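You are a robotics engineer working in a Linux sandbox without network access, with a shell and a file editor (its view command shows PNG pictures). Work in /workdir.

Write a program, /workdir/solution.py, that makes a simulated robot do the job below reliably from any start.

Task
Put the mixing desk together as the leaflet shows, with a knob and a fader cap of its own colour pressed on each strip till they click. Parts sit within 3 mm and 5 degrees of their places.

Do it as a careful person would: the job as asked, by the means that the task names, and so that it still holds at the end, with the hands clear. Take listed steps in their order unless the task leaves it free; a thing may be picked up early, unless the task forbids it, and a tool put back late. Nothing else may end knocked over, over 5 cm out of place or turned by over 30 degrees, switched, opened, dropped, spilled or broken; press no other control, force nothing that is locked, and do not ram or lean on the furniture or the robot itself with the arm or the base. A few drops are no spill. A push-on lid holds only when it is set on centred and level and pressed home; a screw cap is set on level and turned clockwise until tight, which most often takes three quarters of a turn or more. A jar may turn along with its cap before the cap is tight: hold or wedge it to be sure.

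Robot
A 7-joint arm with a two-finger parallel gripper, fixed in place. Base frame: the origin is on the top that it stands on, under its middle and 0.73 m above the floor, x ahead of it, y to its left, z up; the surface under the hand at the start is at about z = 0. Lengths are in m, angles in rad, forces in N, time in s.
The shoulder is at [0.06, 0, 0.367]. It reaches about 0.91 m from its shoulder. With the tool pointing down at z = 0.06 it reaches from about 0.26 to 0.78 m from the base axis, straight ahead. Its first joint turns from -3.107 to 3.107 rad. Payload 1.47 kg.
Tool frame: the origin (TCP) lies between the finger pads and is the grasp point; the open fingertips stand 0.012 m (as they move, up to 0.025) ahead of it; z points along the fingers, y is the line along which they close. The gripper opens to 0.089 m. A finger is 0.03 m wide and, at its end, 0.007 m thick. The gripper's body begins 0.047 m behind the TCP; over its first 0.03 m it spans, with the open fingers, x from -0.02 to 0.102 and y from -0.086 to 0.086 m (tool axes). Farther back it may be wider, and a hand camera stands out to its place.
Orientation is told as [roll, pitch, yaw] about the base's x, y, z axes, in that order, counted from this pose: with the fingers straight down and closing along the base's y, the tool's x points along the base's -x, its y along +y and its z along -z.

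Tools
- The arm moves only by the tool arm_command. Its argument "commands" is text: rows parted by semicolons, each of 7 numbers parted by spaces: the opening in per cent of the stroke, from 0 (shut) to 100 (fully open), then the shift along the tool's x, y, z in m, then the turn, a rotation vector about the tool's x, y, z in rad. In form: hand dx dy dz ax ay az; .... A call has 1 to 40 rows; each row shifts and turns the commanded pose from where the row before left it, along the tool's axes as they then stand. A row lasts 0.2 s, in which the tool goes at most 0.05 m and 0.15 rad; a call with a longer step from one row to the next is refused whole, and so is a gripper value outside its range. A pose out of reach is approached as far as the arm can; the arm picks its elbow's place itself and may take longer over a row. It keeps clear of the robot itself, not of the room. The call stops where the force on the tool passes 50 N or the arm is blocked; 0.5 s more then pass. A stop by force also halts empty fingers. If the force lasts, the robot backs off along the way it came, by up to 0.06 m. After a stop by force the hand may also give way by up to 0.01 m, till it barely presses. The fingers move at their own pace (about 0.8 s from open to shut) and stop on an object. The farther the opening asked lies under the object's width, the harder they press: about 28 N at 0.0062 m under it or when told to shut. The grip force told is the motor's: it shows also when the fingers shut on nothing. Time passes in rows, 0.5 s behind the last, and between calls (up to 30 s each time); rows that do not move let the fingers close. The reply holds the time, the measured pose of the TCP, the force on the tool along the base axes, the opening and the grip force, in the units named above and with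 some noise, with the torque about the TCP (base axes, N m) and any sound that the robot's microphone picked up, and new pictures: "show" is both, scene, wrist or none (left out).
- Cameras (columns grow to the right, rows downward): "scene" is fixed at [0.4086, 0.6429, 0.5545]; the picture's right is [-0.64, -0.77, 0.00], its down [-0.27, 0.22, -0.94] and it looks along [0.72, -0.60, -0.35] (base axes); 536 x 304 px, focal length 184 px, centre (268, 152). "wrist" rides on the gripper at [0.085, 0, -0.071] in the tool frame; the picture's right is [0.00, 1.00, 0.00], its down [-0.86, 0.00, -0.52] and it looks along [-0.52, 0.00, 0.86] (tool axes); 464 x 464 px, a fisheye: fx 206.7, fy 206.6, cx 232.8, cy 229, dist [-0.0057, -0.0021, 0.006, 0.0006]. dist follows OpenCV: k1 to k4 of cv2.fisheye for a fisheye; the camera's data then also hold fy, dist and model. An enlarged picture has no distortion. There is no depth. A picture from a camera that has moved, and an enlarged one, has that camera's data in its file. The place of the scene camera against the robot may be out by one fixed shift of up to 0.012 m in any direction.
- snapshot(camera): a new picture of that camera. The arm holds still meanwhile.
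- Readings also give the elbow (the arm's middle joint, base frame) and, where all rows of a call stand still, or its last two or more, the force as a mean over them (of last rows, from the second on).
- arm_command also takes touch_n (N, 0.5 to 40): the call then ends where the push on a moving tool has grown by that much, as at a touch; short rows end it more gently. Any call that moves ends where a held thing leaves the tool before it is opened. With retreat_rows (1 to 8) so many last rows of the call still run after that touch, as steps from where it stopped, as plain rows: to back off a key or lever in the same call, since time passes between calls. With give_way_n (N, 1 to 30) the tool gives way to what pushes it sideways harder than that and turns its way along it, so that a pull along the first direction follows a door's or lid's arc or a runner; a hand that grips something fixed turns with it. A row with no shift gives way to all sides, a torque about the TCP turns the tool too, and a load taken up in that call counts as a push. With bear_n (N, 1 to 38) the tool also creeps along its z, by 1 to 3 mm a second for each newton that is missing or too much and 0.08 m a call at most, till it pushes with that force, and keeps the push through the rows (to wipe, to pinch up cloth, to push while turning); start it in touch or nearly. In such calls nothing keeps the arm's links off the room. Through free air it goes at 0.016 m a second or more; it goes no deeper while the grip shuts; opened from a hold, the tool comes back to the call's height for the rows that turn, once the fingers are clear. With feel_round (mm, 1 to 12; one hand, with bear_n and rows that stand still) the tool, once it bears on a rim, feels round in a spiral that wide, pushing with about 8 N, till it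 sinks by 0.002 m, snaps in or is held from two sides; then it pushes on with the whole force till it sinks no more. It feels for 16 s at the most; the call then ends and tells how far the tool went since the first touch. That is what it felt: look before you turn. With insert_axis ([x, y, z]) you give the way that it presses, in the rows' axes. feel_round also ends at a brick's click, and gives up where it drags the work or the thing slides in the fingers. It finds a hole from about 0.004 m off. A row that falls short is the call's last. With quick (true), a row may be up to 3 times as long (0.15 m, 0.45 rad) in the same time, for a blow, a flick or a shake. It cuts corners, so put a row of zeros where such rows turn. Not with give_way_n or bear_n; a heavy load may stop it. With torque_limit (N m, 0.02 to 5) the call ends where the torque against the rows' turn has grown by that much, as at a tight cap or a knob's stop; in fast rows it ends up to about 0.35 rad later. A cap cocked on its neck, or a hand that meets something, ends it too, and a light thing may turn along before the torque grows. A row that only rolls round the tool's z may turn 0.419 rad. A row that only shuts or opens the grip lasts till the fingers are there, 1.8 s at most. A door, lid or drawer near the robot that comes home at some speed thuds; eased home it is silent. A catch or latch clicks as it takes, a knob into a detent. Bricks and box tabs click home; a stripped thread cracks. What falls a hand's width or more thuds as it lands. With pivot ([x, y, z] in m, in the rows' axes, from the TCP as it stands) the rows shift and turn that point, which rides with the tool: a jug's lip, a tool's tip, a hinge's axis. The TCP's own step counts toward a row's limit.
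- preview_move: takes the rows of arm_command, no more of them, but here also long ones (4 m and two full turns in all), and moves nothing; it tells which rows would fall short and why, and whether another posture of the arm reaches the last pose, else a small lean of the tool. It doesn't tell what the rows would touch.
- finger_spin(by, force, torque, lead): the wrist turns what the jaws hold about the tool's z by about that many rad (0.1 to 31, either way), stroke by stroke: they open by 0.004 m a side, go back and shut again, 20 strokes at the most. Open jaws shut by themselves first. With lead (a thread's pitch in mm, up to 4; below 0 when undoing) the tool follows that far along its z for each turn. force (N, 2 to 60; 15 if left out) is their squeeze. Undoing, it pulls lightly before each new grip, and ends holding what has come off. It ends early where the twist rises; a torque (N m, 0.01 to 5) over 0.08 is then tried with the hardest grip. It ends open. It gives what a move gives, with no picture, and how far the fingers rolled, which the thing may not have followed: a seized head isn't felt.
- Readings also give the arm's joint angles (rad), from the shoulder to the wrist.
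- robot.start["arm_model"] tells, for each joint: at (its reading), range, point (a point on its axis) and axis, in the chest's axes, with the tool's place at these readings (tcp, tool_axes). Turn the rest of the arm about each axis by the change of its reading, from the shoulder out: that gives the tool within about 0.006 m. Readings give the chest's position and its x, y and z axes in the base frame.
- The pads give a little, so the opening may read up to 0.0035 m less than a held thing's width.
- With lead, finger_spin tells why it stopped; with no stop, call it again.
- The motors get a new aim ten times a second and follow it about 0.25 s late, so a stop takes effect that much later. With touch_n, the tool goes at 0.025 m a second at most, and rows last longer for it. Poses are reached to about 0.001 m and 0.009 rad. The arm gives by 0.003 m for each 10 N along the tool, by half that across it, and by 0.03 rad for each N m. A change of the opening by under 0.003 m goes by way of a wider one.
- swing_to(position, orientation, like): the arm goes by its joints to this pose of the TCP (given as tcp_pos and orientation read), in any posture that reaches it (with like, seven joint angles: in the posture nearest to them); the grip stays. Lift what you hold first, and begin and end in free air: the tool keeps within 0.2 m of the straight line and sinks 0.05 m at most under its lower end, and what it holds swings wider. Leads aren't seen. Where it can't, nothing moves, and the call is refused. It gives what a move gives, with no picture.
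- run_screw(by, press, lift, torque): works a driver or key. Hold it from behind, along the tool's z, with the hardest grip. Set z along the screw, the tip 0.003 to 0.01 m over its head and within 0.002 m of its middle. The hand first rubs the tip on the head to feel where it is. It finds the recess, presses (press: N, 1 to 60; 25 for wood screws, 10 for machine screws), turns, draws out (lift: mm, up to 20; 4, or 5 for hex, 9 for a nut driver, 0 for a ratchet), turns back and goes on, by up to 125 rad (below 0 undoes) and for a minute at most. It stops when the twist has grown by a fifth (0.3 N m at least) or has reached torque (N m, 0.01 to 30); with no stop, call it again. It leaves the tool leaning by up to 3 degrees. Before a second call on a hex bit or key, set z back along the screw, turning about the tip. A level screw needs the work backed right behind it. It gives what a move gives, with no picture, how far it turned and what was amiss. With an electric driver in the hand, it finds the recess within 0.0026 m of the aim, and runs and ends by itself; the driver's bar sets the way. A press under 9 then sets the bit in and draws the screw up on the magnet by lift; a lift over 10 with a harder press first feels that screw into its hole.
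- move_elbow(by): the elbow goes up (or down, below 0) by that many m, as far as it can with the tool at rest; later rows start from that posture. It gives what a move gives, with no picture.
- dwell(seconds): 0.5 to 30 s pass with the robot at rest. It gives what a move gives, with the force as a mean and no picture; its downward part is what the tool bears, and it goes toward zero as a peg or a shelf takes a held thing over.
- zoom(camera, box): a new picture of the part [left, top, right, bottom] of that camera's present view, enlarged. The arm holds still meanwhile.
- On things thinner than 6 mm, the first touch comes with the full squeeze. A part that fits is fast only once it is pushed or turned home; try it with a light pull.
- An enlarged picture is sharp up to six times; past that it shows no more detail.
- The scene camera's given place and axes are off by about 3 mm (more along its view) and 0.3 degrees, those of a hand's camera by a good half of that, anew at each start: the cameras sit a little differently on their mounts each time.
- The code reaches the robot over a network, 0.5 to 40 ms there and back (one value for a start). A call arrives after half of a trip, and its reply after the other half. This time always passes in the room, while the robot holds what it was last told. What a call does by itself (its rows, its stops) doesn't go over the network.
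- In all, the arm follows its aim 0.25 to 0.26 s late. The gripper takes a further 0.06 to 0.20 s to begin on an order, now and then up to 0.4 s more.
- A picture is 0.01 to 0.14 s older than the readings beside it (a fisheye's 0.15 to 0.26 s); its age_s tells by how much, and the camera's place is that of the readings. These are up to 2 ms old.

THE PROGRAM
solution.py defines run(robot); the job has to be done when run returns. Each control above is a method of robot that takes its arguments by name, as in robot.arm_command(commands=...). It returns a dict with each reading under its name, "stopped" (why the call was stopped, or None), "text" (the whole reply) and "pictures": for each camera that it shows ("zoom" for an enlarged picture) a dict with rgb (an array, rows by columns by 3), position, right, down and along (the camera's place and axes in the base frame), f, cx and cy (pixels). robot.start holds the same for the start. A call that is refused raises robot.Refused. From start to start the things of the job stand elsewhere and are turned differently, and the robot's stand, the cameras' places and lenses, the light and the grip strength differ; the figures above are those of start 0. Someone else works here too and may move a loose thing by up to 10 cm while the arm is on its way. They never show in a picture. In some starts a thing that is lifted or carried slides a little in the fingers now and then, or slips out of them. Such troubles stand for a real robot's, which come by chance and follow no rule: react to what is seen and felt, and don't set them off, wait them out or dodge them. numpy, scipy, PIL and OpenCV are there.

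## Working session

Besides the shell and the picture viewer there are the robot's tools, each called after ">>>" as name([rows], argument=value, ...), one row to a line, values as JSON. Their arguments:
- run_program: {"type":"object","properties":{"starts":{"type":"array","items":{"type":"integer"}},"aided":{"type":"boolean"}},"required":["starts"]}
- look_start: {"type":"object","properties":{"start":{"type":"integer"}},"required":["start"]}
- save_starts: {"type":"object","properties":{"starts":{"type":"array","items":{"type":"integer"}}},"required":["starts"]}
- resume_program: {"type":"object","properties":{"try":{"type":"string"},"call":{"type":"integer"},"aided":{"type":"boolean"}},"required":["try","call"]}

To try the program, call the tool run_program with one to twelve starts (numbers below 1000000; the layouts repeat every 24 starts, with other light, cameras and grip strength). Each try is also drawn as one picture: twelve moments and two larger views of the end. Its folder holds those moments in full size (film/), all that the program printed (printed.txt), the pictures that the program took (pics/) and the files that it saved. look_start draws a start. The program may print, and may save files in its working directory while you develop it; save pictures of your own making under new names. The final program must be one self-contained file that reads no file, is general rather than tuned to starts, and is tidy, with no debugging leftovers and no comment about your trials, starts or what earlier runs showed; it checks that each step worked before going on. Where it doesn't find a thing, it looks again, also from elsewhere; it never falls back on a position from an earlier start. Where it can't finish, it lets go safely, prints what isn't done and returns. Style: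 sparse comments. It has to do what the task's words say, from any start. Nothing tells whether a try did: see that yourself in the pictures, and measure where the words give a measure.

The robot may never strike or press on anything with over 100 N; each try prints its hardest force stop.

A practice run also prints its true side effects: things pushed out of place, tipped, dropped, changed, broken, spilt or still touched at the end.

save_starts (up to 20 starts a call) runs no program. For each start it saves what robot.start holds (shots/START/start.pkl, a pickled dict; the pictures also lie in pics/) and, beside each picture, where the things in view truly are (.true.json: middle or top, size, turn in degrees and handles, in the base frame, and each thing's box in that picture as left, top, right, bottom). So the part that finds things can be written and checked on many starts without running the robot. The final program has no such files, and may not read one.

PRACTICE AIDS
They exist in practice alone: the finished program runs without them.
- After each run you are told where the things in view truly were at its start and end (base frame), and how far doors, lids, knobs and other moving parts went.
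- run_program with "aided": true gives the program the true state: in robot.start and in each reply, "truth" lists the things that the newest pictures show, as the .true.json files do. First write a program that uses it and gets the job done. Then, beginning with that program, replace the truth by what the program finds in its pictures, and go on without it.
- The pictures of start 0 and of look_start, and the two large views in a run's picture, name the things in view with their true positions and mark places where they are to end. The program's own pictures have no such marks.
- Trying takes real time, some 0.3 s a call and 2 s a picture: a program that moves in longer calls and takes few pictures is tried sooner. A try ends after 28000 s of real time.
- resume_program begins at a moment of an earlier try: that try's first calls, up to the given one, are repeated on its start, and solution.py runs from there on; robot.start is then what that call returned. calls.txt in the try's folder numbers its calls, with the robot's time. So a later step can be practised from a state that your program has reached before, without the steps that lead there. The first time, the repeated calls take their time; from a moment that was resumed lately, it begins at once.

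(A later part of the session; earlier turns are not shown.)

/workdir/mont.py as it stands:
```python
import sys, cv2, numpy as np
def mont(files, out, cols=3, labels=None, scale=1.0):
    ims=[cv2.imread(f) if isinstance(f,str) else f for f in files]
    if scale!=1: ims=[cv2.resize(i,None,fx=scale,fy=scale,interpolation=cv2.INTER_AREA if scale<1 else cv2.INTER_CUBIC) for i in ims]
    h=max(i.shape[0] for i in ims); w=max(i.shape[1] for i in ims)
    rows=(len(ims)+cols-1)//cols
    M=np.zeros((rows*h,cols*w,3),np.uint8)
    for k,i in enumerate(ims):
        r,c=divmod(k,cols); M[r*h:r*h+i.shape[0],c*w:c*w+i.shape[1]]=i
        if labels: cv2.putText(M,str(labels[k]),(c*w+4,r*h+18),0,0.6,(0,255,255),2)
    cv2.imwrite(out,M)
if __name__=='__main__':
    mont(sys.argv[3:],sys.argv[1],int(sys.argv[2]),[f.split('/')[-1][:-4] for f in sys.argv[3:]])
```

View /workdir/v/w1.png

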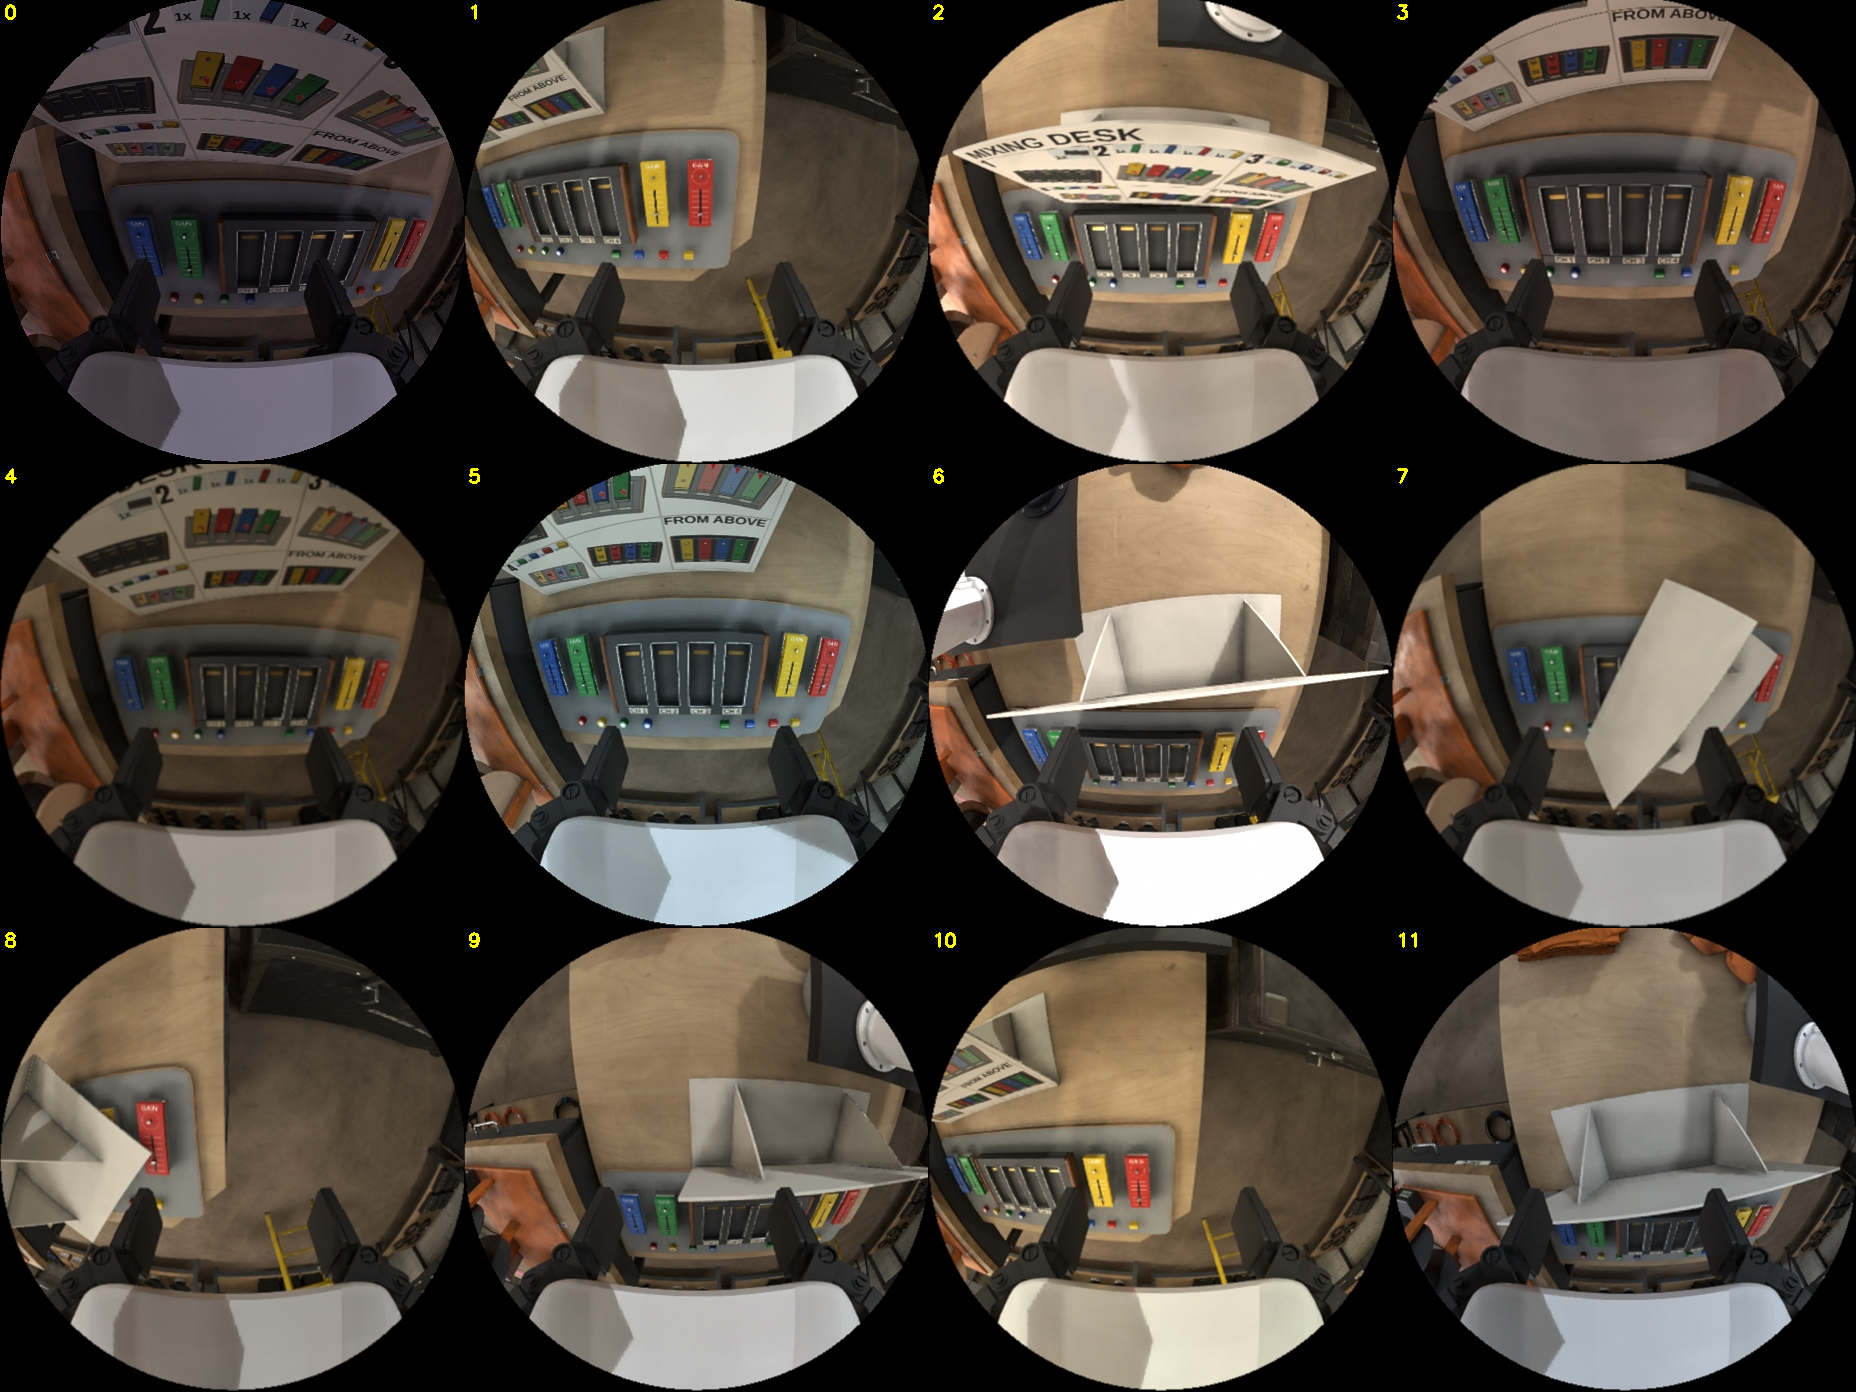

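View /workdir/v/s1.png

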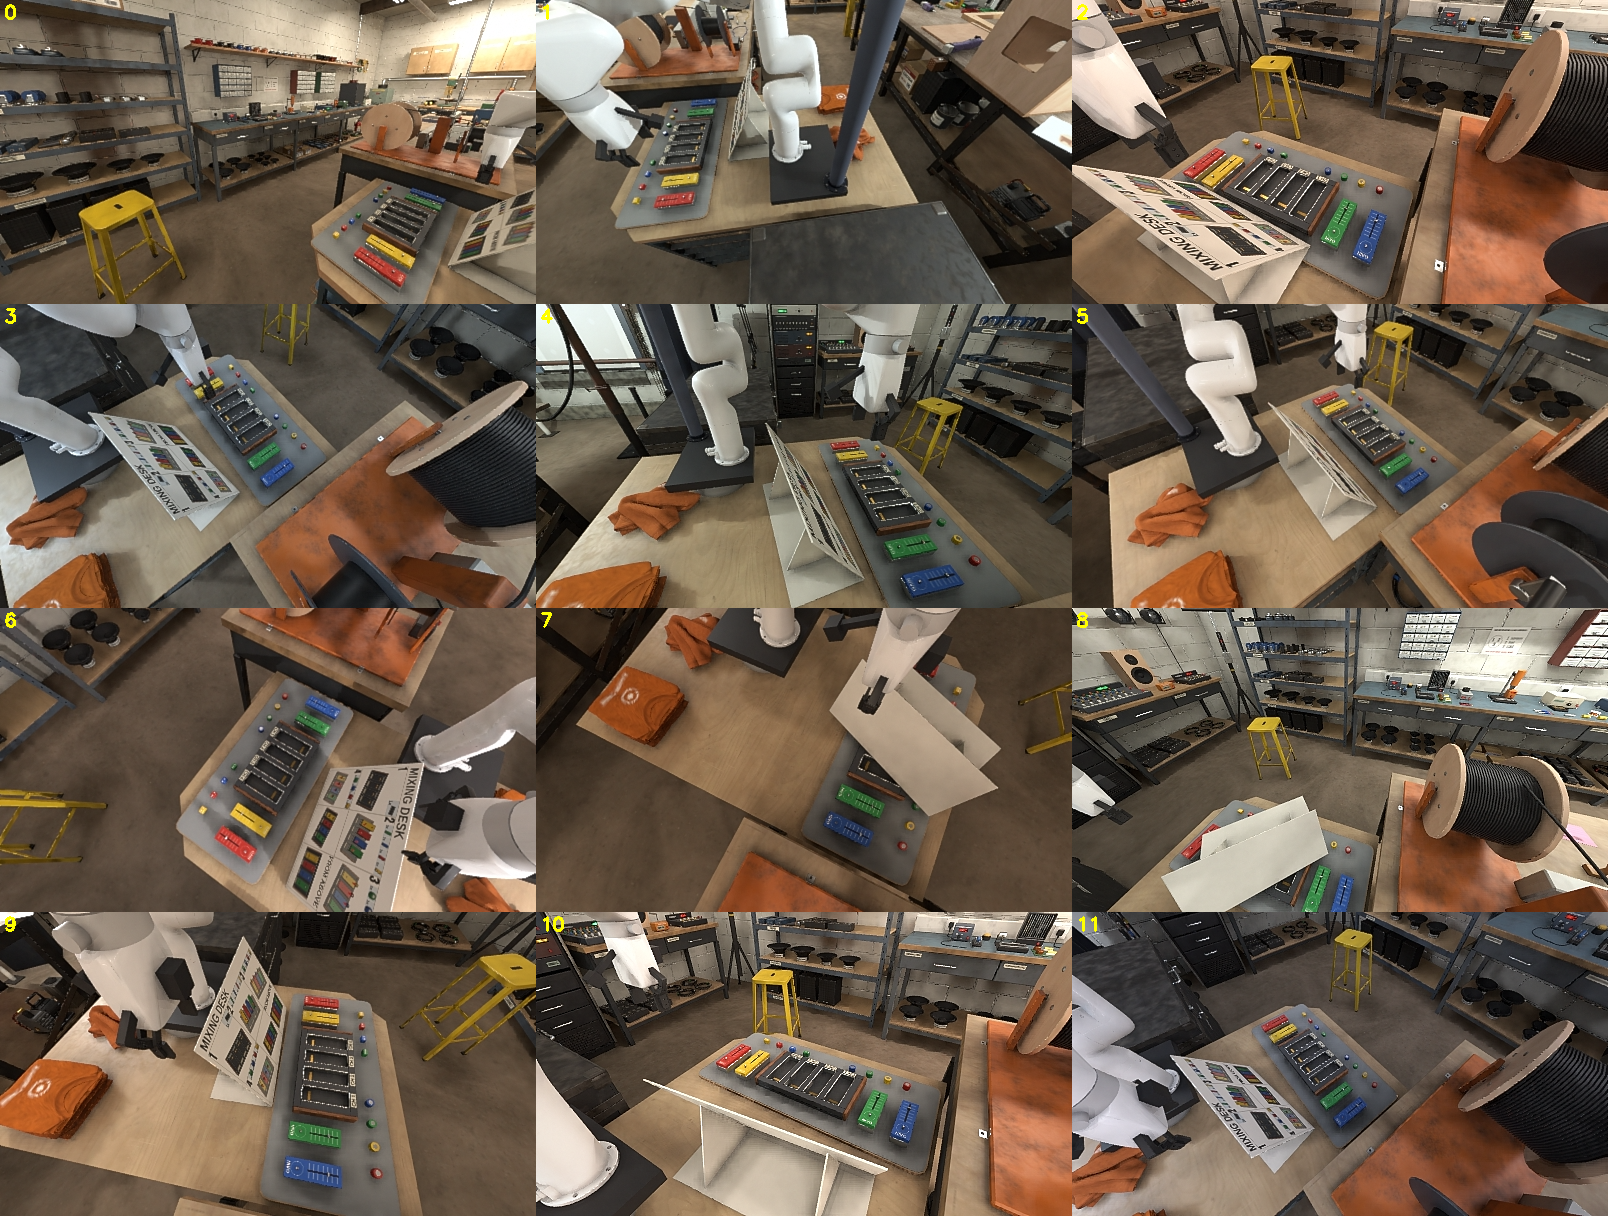

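View /workdir/v/w2.png

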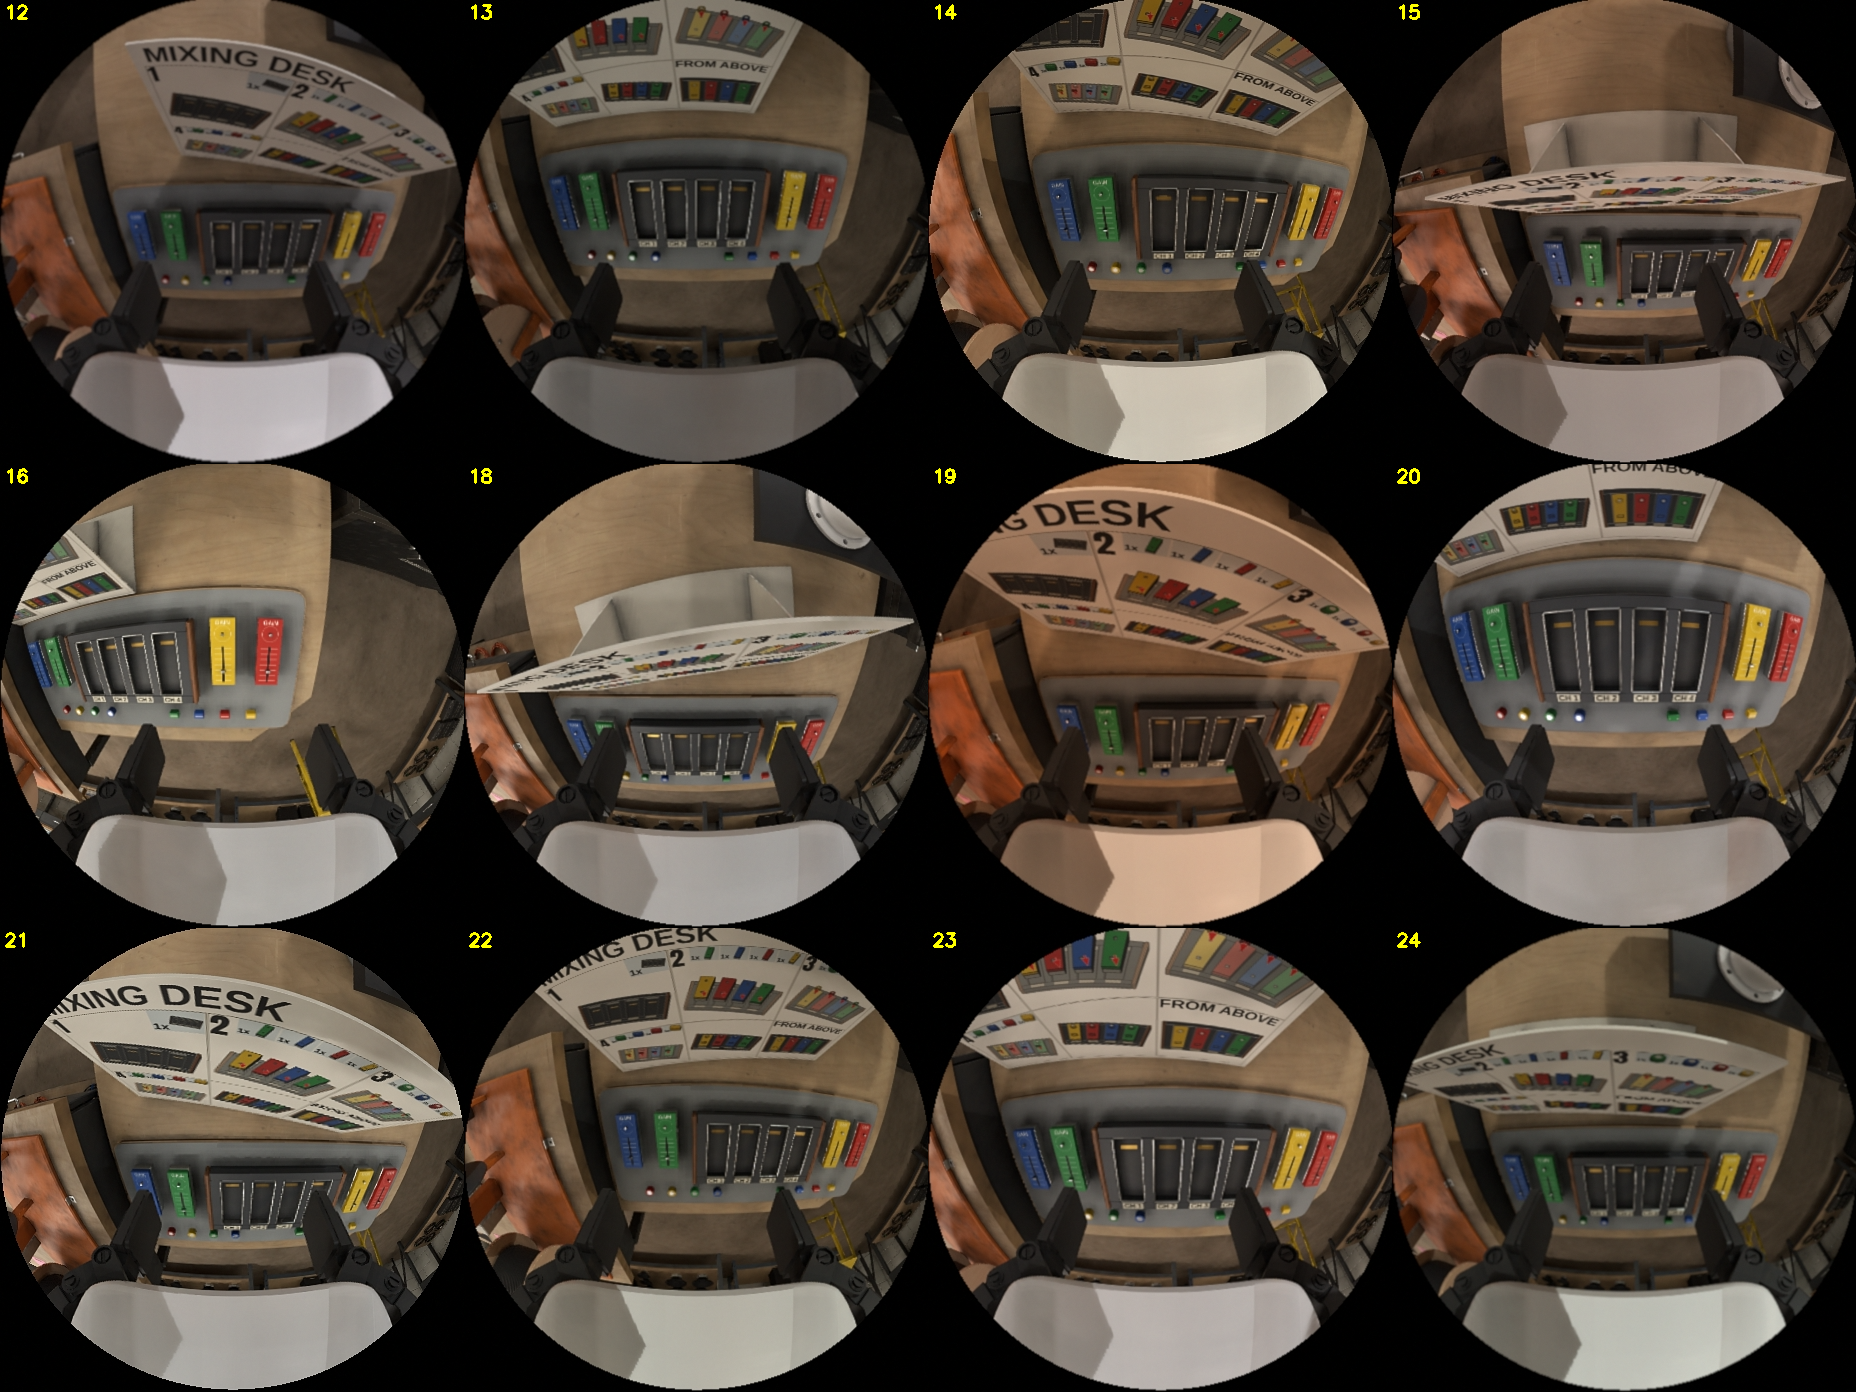

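View /workdir/v/s2.png

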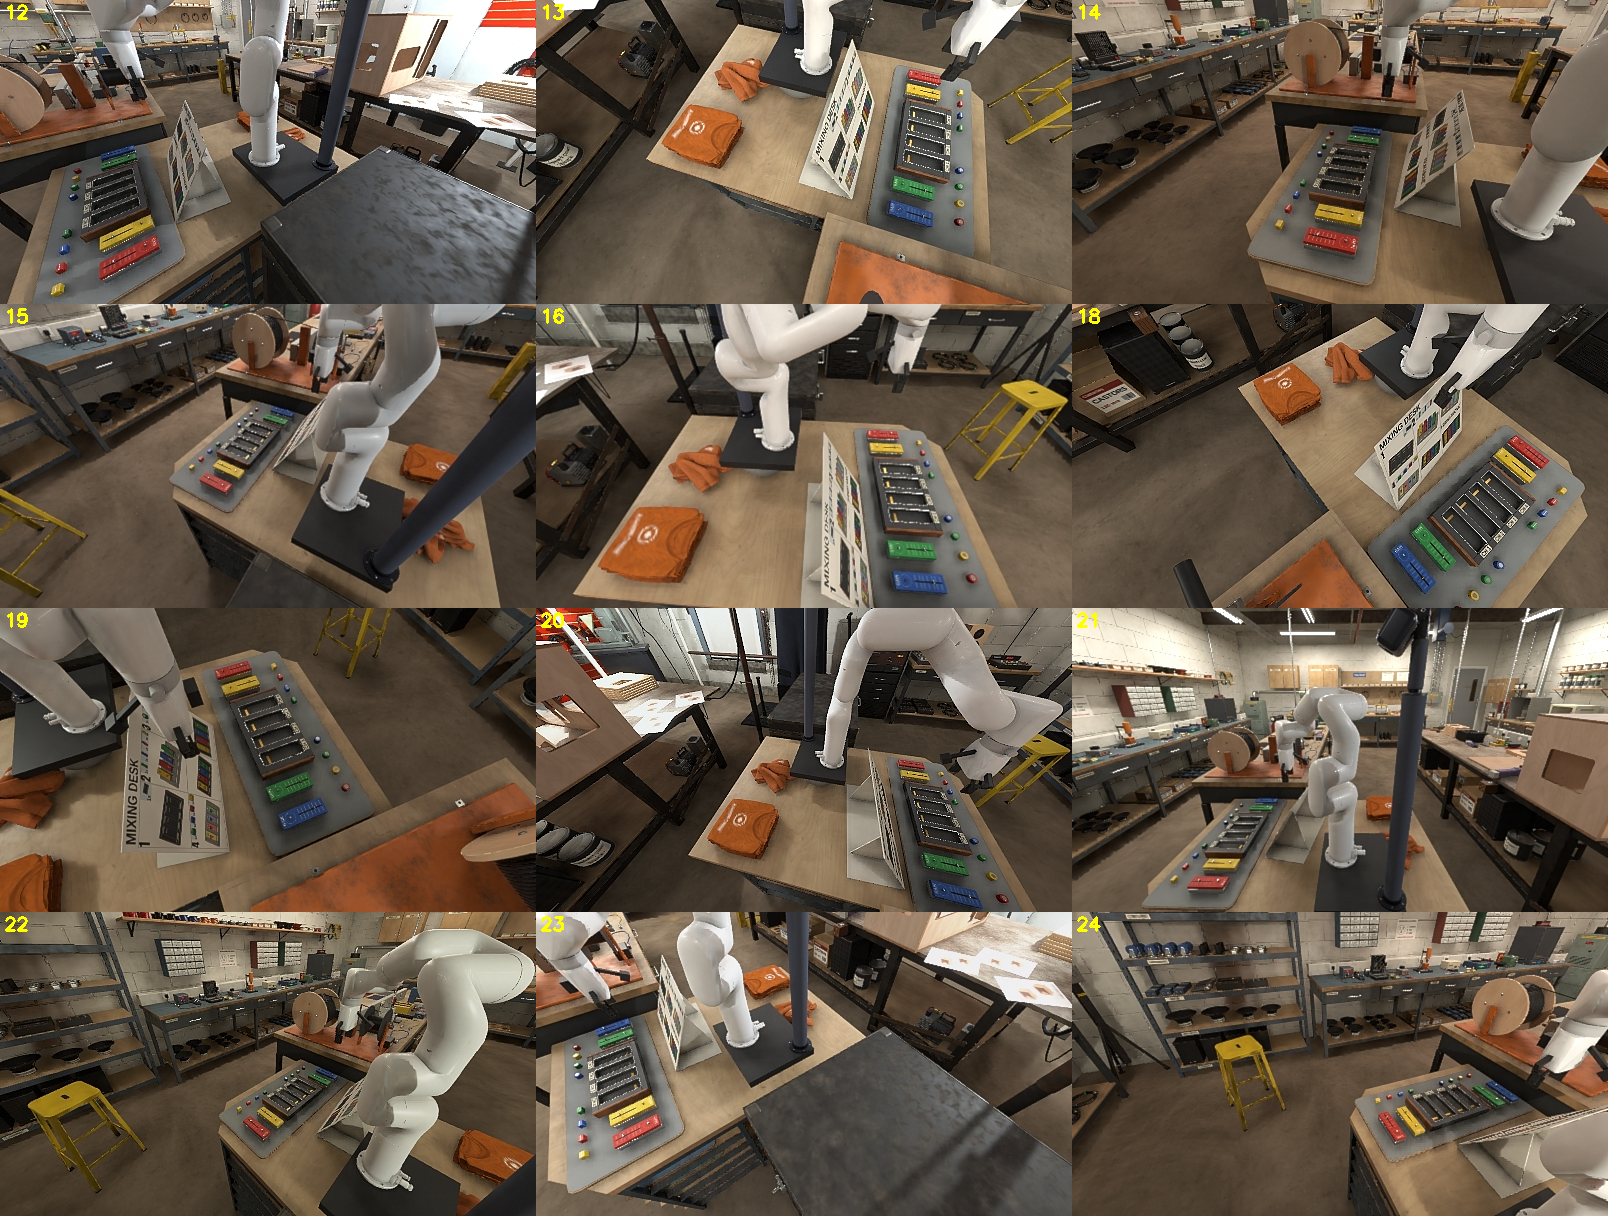

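```bash
cd /workdir; cat shots/8/pics/*.true.json | python3 -c "
import sys,re
print(sys.stdin.read().replace('}, {','}\n{'))" | head -40; cat shots/10/pics/*scene.true.json| python3 -c "
import sys,re
print(sys.stdin.read().replace('}, {','}\n{'))" 
```

```text
{"time_s": 0.0, "things": [{"name": "blue channel strip", "centre": [0.505, -0.46, 0.032], "size": [0.044, 0.132, 0.042], "yaw": 90.0, "tilt": 0, "foot_top_z": [0.011, 0.053], "box": [259, 266, 282, 304]}
{"name": "green channel strip", "centre": [0.505, -0.375, 0.032], "size": [0.044, 0.132, 0.042], "yaw": 90.0, "tilt": 0, "foot_top_z": [0.011, 0.053], "box": [229, 257, 259, 304]}
{"name": "yellow channel strip", "centre": [0.505, 0.045, 0.032], "size": [0.044, 0.132, 0.042], "yaw": 90.0, "tilt": 0, "foot_top_z": [0.011, 0.053]}
{"name": "red channel strip", "centre": [0.499, 0.137, 0.032], "size": [0.044, 0.132, 0.042], "yaw": 85.0, "tilt": 0, "foot_top_z": [0.011, 0.053], "box": [109, 216, 148, 253]}
{"name": "yellow gain knob", "centre": [0.662, -0.375, 0.02], "size": [0.022, 0.022, 0.018], "yaw": 90.0, "tilt": 0, "foot_top_z": [0.011, 0.029], "box": [259, 234, 265, 241]}
{"name": "red gain knob", "centre": [0.662, -0.435, 0.02], "size": [0.022, 0.022, 0.018], "yaw": 90.0, "tilt": 0, "foot_top_z": [0.011, 0.029], "box": [273, 238, 279, 246]}
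{"name": "yellow fader cap", "centre": [0.662, 0.105, 0.02], "size": [0.022, 0.016, 0.018], "yaw": 90.0, "tilt": 0, "foot_top_z": [0.011, 0.029]}
{"name": "flight case left latch", "centre": [0.212, 0.517, -0.015], "handles": [[0.228, 0.52, -0.03]], "moves": "turns", "axis": [1.0, 0.0, 0.0], "pivot": [0.205, 0.52, -0.03], "now": 0.0, "shut_open": [0.0, 70.0], "box": [0, 273, 7, 281]}]}{"time_s": 0.0, "things": [{"name": "blue channel strip", "centre": [0.505, -0.46, 0.032], "size": [0.044, 0.132, 0.042], "yaw": 90.0, "tilt": 0, "foot_top_z": [0.011, 0.053]}
{"name": "green channel strip", "centre": [0.505, -0.375, 0.032], "size": [0.044, 0.132, 0.042], "yaw": 90.0, "tilt": 0, "foot_top_z": [0.011, 0.053]}
{"name": "yellow channel strip", "centre": [0.505, 0.045, 0.032], "size": [0.044, 0.132, 0.042], "yaw": 90.0, "tilt": 0, "foot_top_z": [0.011, 0.053], "box": [96, 176, 125, 204]}
{"name": "red channel strip", "centre": [0.499, 0.137, 0.032], "size": [0.044, 0.132, 0.042], "yaw": 85.0, "tilt": 0, "foot_top_z": [0.011, 0.053], "box": [134, 168, 174, 248]}
{"name": "yellow gain knob", "centre": [0.662, -0.375, 0.02], "size": [0.022, 0.022, 0.018], "yaw": 90.0, "tilt": 0, "foot_top_z": [0.011, 0.029]}
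{"name": "red gain knob", "centre": [0.662, -0.435, 0.02], "size": [0.022, 0.022, 0.018], "yaw": 90.0, "tilt": 0, "foot_top_z": [0.011, 0.029]}
{"name": "yellow fader cap", "centre": [0.662, 0.105, 0.02], "size": [0.022, 0.016, 0.018], "yaw": 90.0, "tilt": 0, "foot_top_z": [0.011, 0.029], "box": [156, 272, 164, 282]}
{"name": "flight case left latch", "centre": [0.212, 0.517, -0.015], "handles": [[0.228, 0.52, -0.03]], "moves": "turns", "axis": [1.0, 0.0, 0.0], "pivot": [0.205, 0.52, -0.03], "now": 0.0, "shut_open": [0.0, 70.0], "box": [341, 28, 424, 101]}]}
{"time_s": 0.0, "things": [{"name": "blue channel strip", "centre": [0.555, -0.51, 0.032], "size": [0.044, 0.132, 0.042], "yaw": 90.0, "tilt": 0, "foot_top_z": [0.011, 0.053], "box": [353, 188, 383, 236]}
{"name": "green channel strip", "centre": [0.555, -0.425, 0.032], "size": [0.044, 0.132, 0.042], "yaw": 90.0, "tilt": 0, "foot_top_z": [0.011, 0.053], "box": [321, 178, 352, 222]}
{"name": "yellow channel strip", "centre": [0.555, -0.005, 0.032], "size": [0.044, 0.132, 0.042], "yaw": 90.0, "tilt": 0, "foot_top_z": [0.011, 0.053], "box": [199, 138, 234, 169]}
{"name": "red channel strip", "centre": [0.555, 0.08, 0.032], "size": [0.044, 0.132, 0.042], "yaw": 90.0, "tilt": 0, "foot_top_z": [0.011, 0.053], "box": [180, 132, 216, 161]}
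{"name": "yellow gain knob", "centre": [0.712, -0.425, 0.02], "size": [0.022, 0.022, 0.018], "yaw": 90.0, "tilt": 0, "foot_top_z": [0.011, 0.029], "box": [348, 164, 355, 172]}
{"name": "red gain knob", "centre": [0.712, -0.485, 0.02], "size": [0.022, 0.022, 0.018], "yaw": 90.0, "tilt": 0, "foot_top_z": [0.011, 0.029], "box": [366, 170, 375, 179]}
{"name": "blue gain knob", "centre": [0.712, -0.305, 0.02], "size": [0.022, 0.022, 0.018], "yaw": 90.0, "tilt": 0, "foot_top_z": [0.011, 0.029], "box": [313, 153, 320, 161]}
{"name": "green gain knob", "centre": [0.712, -0.365, 0.02], "size": [0.022, 0.022, 0.018], "yaw": 90.0, "tilt": 0, "foot_top_z": [0.011, 0.029], "box": [330, 158, 337, 166]}
{"name": "yellow fader cap", "centre": [0.712, 0.055, 0.02], "size": [0.022, 0.016, 0.018], "yaw": 90.0, "tilt": 0, "foot_top_z": [0.011, 0.029], "box": [228, 126, 234, 132]}
{"name": "red fader cap", "centre": [0.712, -0.005, 0.02], "size": [0.022, 0.016, 0.018], "yaw": 90.0, "tilt": 0, "foot_top_z": [0.011, 0.029], "box": [240, 130, 247, 137]}
{"name": "blue fader cap", "centre": [0.712, -0.065, 0.02], "size": [0.022, 0.016, 0.018], "yaw": 90.0, "tilt": 0, "foot_top_z": [0.011, 0.029], "box": [253, 134, 260, 141]}
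{"name": "green fader cap", "centre": [0.712, -0.125, 0.02], "size": [0.022, 0.016, 0.018], "yaw": 90.0, "tilt": 0, "foot_top_z": [0.011, 0.029], "box": [267, 139, 274, 145]}]}
```

```bash
cd /workdir; cat > lib0.py <<'E'
import numpy as np, cv2, pickle, math
from scipy.spatial.transform import Rotation as Rot
R0 = np.diag([-1.0, 1.0, -1.0])
def rot_of(o):
    return Rot.from_euler('xyz', o).as_matrix() @ R0
def pose_R(yaw, pitch=0.0, roll=0.0):
    return Rot.from_euler('z', yaw).as_matrix() @ Rot.from_euler('xy', [roll, pitch]).as_matrix() @ R0
class Arm:
    def __init__(s, robot):
        s.r = robot; s.hand = 100; s.n = 0; s.take(robot.start)
    def take(s, d):
        s.d = d; s.p = np.array(d['tcp_pos']); s.R = rot_of(d['orientation']); return d
    def rows(s, p, R, step=0.045, turn=0.14, p0=None, R0_=None):
        p0 = s.p if p0 is None else p0; Ra = s.R if R0_ is None else R0_
        rv = Rot.from_matrix(Ra.T @ R).as_rotvec(); dp = np.array(p) - p0
        n = max(1, int(math.ceil(max(np.linalg.norm(dp) / step, np.linalg.norm(rv) / turn))))
        out = []
        for i in range(n):
            Ri = Ra @ Rot.from_rotvec(rv * i / n).as_matrix()
            out.append([s.hand, *(Ri.T @ dp / n), *(rv / n)])
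        return out
    def send(s, rows, **kw):
        txt = '; '.join(' '.join('%.6f' % v for v in r) for r in rows)
        return s.take(s.r.arm_command(commands=txt, **kw))
    def go(s, p, R=None, step=0.045, turn=0.14, **kw):
        R = s.R if R is None else R
        d = s.send(s.rows(p, R, step, turn), **kw)
        print('go', np.round(p, 4), '->', d['tcp_pos'], d['orientation'], d['ft_force'], d['opening'], d['joint angles'], d['stopped'])
        return d
    def grip(s, h):
        s.hand = h
        d = s.send([[h, 0, 0, 0, 0, 0, 0]])
        print('grip', h, d['opening'], d['gripper_force'], d['ft_force'])
        return d
    def save(s, d, name):
        pickle.dump(d, open('%s.pkl' % name, 'wb'))
    def snap(s, name, cam='wrist'):
        d = s.r.snapshot(camera=cam); d['_p'] = s.p; d['_R'] = s.R; s.save(d, name); return d
    def zoom(s, name, box, cam='wrist'):
        d = s.r.zoom(camera=cam, box=[int(b) for b in box]); d['_p'] = s.p; d['_R'] = s.R; s.save(d, name); return d
def project(c, P):
    q = np.atleast_2d(P) - c['position']
    x, y, z = q @ c['right'], q @ c['down'], q @ c['along']
    if c.get('model') == 'fisheye':
        r = np.hypot(x, y); t = np.arctan2(r, z); k = c['dist']
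        td = t * (1 + k[0] * t**2 + k[1] * t**4 + k[2] * t**6 + k[3] * t**8)
        sc = td / np.maximum(r, 1e-9)
        return np.stack([c['cx'] + c['f'] * x * sc, c['cy'] + c['fy'] * y * sc], -1)
    return np.stack([c['cx'] + c['f'] * x / z, c['cy'] + c.get('fy', c['f']) * y / z], -1)
def box_at(c, P, half):
    u, v = project(c, P)[0]
    return [u - half, v - half, u + half, v + half]
E
cat > e1.py <<'E'
def run(robot):
    a = Arm(robot)
    a.go([a.p[0], a.p[1], 0.34])
    a.go([0.55, -0.25, 0.34])
    a.go([0.55, -0.25, 0.30], pose_R(np.pi/2))
    a.go([0.55, -0.25, 0.30], pose_R(np.pi))
    d = a.snap('a0')
    a.go([0.50, -0.27, 0.25], pose_R(np.pi, -0.6))
    d = a.snap('a1'); c = d['pictures']['wrist']
    z = a.zoom('a2', box_at(c, [0.29, -0.278, 0.13], 120))
    print(z['text']); print({k: (v if k != 'rgb' else v.shape) for k, v in z['pictures']['zoom'].items()})
    for i, (y, zz, x) in enumerate([(-0.41, 0.17, 0.28), (-0.278, 0.17, 0.28), (-0.14, 0.17, 0.28), (-0.41, 0.06, 0.33), (-0.278, 0.06, 0.33), (-0.14, 0.06, 0.33)]):
        a.zoom('l%d' % i, box_at(c, [x, y, zz], 45))
    a.go([0.50, -0.165, 0.14], pose_R(np.pi))
    d = a.snap('b0'); c = d['pictures']['wrist']
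    a.zoom('b1', box_at(c, [0.53, -0.165, 0.045], 150))
    a.zoom('b2', box_at(c, [0.53, -0.165, 0.045], 75))
    a.go([0.48, -0.375, 0.12], pose_R(np.pi))
    d = a.snap('c0'); c = d['pictures']['wrist']
    a.zoom('c1', box_at(c, [0.505, -0.375, 0.04], 100))
    a.go([0.62, -0.315, 0.07], pose_R(np.pi))
    d = a.snap('d0'); c = d['pictures']['wrist']
    a.zoom('d1', box_at(c, [0.662, -0.315, 0.02], 40))
    a.zoom('d2', box_at(c, [0.505, -0.375, 0.035], 60))
    a.go([0.62, -0.075, 0.10], pose_R(np.pi))
    a.go([0.62, -0.075, 0.07], pose_R(np.pi))
    d = a.snap('e0'); c = d['pictures']['wrist']
    a.zoom('e1', box_at(c, [0.662, -0.075, 0.02], 40))
    a.zoom('e2', box_at(c, [0.53, -0.13, 0.03], 70))
E
cat lib0.py e1.py > solution.py
```

```text
(no output)
```

>>> run_program(starts=[0], aided=true)

```text
start 0: the program ran to its end; ended at 21 s after 30 calls; force stops 0; side effects: none; picture: runs/004_start0/film.png
truly, at the start (base frame, m): blue channel strip middle [0.505, -0.46, 0.032], turned 90.0 degrees; green channel strip middle [0.505, -0.375, 0.032], turned 90.0 degrees; yellow channel strip middle [0.505, 0.045, 0.032], turned 90.0 degrees; red channel strip middle [0.505, 0.13, 0.032], turned 90.0 degrees; yellow gain knob middle [0.662, -0.375, 0.02], turned 90.0 degrees; red gain knob middle [0.662, -0.435, 0.02], turned 90.0 degrees; blue gain knob middle [0.662, -0.255, 0.02], turned 90.0 degrees; green gain knob middle [0.662, -0.315, 0.02], turned 90.0 degrees; yellow fader cap middle [0.662, 0.105, 0.02], turned 90.0 degrees; red fader cap middle [0.662, 0.045, 0.02], turned 90.0 degrees; mixing desk leaflet middle [0.26, -0.278, 0.133], turned 87.0 degrees; small mixing desk frame middle [0.53, -0.165, 0.028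], turned 90.0 degrees; mixer kit board middle [0.55, -0.165, 0.006], turned 90.0 degrees
truly, at the end (base frame, m): blue channel strip middle [0.505, -0.46, 0.032], turned 90.0 degrees; green channel strip middle [0.505, -0.375, 0.032], turned 90.0 degrees; yellow channel strip middle [0.505, 0.045, 0.032], turned 90.0 degrees; red channel strip middle [0.505, 0.13, 0.032], turned 90.0 degrees; blue gain knob middle [0.662, -0.255, 0.02], turned 90.0 degrees; green gain knob middle [0.662, -0.315, 0.02], turned 90.0 degrees; yellow fader cap middle [0.662, 0.105, 0.02], turned 90.0 degrees; red fader cap middle [0.662, 0.045, 0.02], turned 90.0 degrees; blue fader cap middle [0.662, -0.015, 0.02], turned 90.0 degrees; green fader cap middle [0.662, -0.075, 0.02], turned 90.0 degrees; mixer kit board middle [0.55, -0.165, 0.006], turned 90.0 degrees; small mixing desk frame middle [0.53, -0.165, 0.028], turned 90.0 degrees; repair board middle [0.503, -0.147, -0.159], turned 90.0 degrees; mixing desk leaflet middle [0.26, -0.278, 0.133], turned 87.0 degrees
go [ 0.3665 -0.2952  0.34  ] -> [0.3657, -0.296, 0.3392] [-0.002, -0.002, 0.0] [-0.8, 0.5, -0.1] 0.0888 [-0.82, -0.155, 0.047, 2.173, 0.009, 1.121, 2.365] None
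go [ 0.55 -0.25  0.34] -> [0.5499, -0.2505, 0.339] [0.0, 0.0, 0.0] [0.0, 0.5, -0.4] 0.0888 [-0.627, 0.265, 0.176, 1.676, -0.049, 1.206, 2.702] None
go [ 0.55 -0.25  0.3 ] -> [0.5507, -0.2493, 0.3021] [0.003, 0.001, 1.571] [0.1, -0.6, -0.2] 0.0888 [-0.787, 0.307, 0.363, 1.744, -0.122, 1.115, 1.185] None
go [ 0.55 -0.25  0.3 ] -> [0.5502, -0.2505, 0.2999] [0.0, 0.002, -3.138] [0.7, -0.1, 0.0] 0.0888 [-0.969, 0.335, 0.567, 1.751, -0.197, 1.114, -0.342] None
go [ 0.5  -0.27  0.25] -> [0.5004, -0.2694, 0.2493] [0.002, -0.6, 3.136] [0.2, 0.4, 0.4] 0.0888 [-0.696, 0.742, 0.41, 1.262, -0.45, 1.777, -0.258] None
1.44 times; it has an f, cx and cy of its own
{'position': array([ 0.6098, -0.2696,  0.2601]), 'right': array([-0.0013, -1.    , -0.    ]), 'down': array([-4.148e-01,  6.000e-04,  9.099e-01]), 'along': array([-0.9099,  0.0012, -0.4148]), 'f': 297.0, 'cx': 218.5, 'cy': 211.4, 'age_s': 0.176, 'rgb': (464, 464, 3)}
go [ 0.5   -0.165  0.14 ] -> [0.5011, -0.1658, 0.1395] [-0.002, 0.004, 3.14] [0.1, 0.2, 1.0] 0.0888 [-0.934, 0.377, 0.569, 2.231, -0.346, 0.614, -0.112] None
go [ 0.48  -0.375  0.12 ] -> [0.48, -0.3725, 0.1192] [-0.002, 0.0, -3.138] [0.7, 0.7, 0.4] 0.0888 [-1.129, 0.651, 0.445, 1.841, -0.396, 0.738, -0.469] None
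go [ 0.62  -0.315  0.07 ] -> [0.6176, -0.316, 0.0706] [0.002, 0.0, -3.14] [-0.3, -1.1, 0.2] 0.0888 [-0.794, 0.97, 0.379, 1.407, -0.422, 0.845, -0.284] None
go [ 0.62  -0.075  0.1  ] -> [0.6221, -0.0773, 0.1006] [0.002, 0.0, -3.14] [0.6, -1.4, -0.6] 0.0888 [-0.557, 0.716, 0.466, 1.808, -0.463, 0.728, 0.161] None
go [ 0.62  -0.075  0.07 ] -> [0.6201, -0.0739, 0.0697] [-0.003, -0.003, 3.135] [-0.3, -0.1, -0.4] 0.0888 [-0.527, 0.777, 0.431, 1.801, -0.483, 0.674, 0.187] None
```

```bash
cd /workdir; ls runs/004_start0 runs/004_start0/*/; cat runs/004_start0/calls.txt | cut -c1-200 | head -40; python3 -c "
from mont import *
import glob
f=sorted(glob.glob('runs/004_start0/pics/*.png')); print(f)
f=[x for x in f if '/000_' not in x]
mont(f[:9],'v/a.png',3,[x.split('/')[-1] for x in f[:9]])
mont(f[9:],'v/b.png',4,[x.split('/')[-1] for x in f[9:]])
"
```

```text
runs/004_start0:
a0.pkl
a1.pkl
a2.pkl
b0.pkl
b1.pkl
b2.pkl
c0.pkl
c1.pkl
calls.txt
d0.pkl
d1.pkl
d2.pkl
e0.pkl
e1.pkl
e2.pkl
film
film.png
l0.pkl
l1.pkl
l2.pkl
l3.pkl
l4.pkl
l5.pkl
pics
printed.txt
solution.py

runs/004_start0/film/:
00_0s.png
01_0s.png
02_6s.png
03_6s.png
04_6s.png
05_11s.png
06_11s.png
07_17s.png
08_17s.png
09_17s.png
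10_21s.png
11_21s.png

runs/004_start0/pics/:
000_scene.json
000_scene.png
000_wrist.json
000_wrist.png
006_wrist.json
006_wrist.png
009_wrist.json
009_wrist.png
010_zoom.json
010_zoom.png
011_zoom.json
011_zoom.png
012_zoom.json
012_zoom.png
013_zoom.json
013_zoom.png
014_zoom.json
014_zoom.png
015_zoom.json
015_zoom.png
016_zoom.json
016_zoom.png
018_wrist.json
018_wrist.png
019_zoom.json
019_zoom.png
020_zoom.json
020_zoom.png
022_wrist.json
022_wrist.png
023_zoom.json
023_zoom.png
026_wrist.json
026_wrist.png
027_zoom.json
027_zoom.png
028_zoom.json
028_zoom.png
031_wrist.json
031_wrist.png
032_zoom.json
032_zoom.png
033_zoom.json
033_zoom.png
1 0.9 s arm_command
2 3.2 s arm_command
3 6.1 s arm_command
4 9.0 s arm_command
5 9.0 s snapshot
6 11.3 s arm_command
7 11.3 s snapshot
8 11.3 s zoom
9 11.3 s zoom
10 11.3 s zoom
11 11.4 s zoom
12 11.4 s zoom
13 11.4 s zoom
14 11.4 s zoom
15 12.9 s arm_command
16 12.9 s snapshot
17 13.0 s zoom
18 13.0 s zoom
19 14.5 s arm_command
20 14.5 s snapshot
21 14.5 s zoom
22 16.6 s arm_command
23 16.6 s snapshot
24 16.6 s zoom
25 16.6 s zoom
26 19.1 s arm_command
27 20.6 s arm_command
28 20.6 s snapshot
29 20.6 s zoom
30 20.6 s zoom
['runs/004_start0/pics/000_scene.png', 'runs/004_start0/pics/000_wrist.png', 'runs/004_start0/pics/006_wrist.png', 'runs/004_start0/pics/009_wrist.png', 'runs/004_start0/pics/010_zoom.png', 'runs/004_start0/pics/011_zoom.png', 'runs/004_start0/pics/012_zoom.png', 'runs/004_start0/pics/013_zoom.png', 'runs/004_start0/pics/014_zoom.png', 'runs/004_start0/pics/015_zoom.png', 'runs/004_start0/pics/016_zoom.png', 'runs/004_start0/pics/018_wrist.png', 'runs/004_start0/pics/019_zoom.png', 'runs/004_start0/pics/020_zoom.png', 'runs/004_start0/pics/022_wrist.png', 'runs/004_start0/pics/023_zoom.png', 'runs/004_start0/pics/026_wrist.png',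 'runs/004_start0/pics/027_zoom.png', 'runs/004_start0/pics/028_zoom.png', 'runs/004_start0/pics/031_wrist.png', 'runs/004_start0/pics/032_zoom.png', 'runs/004_start0/pics/033_zoom.png']
```

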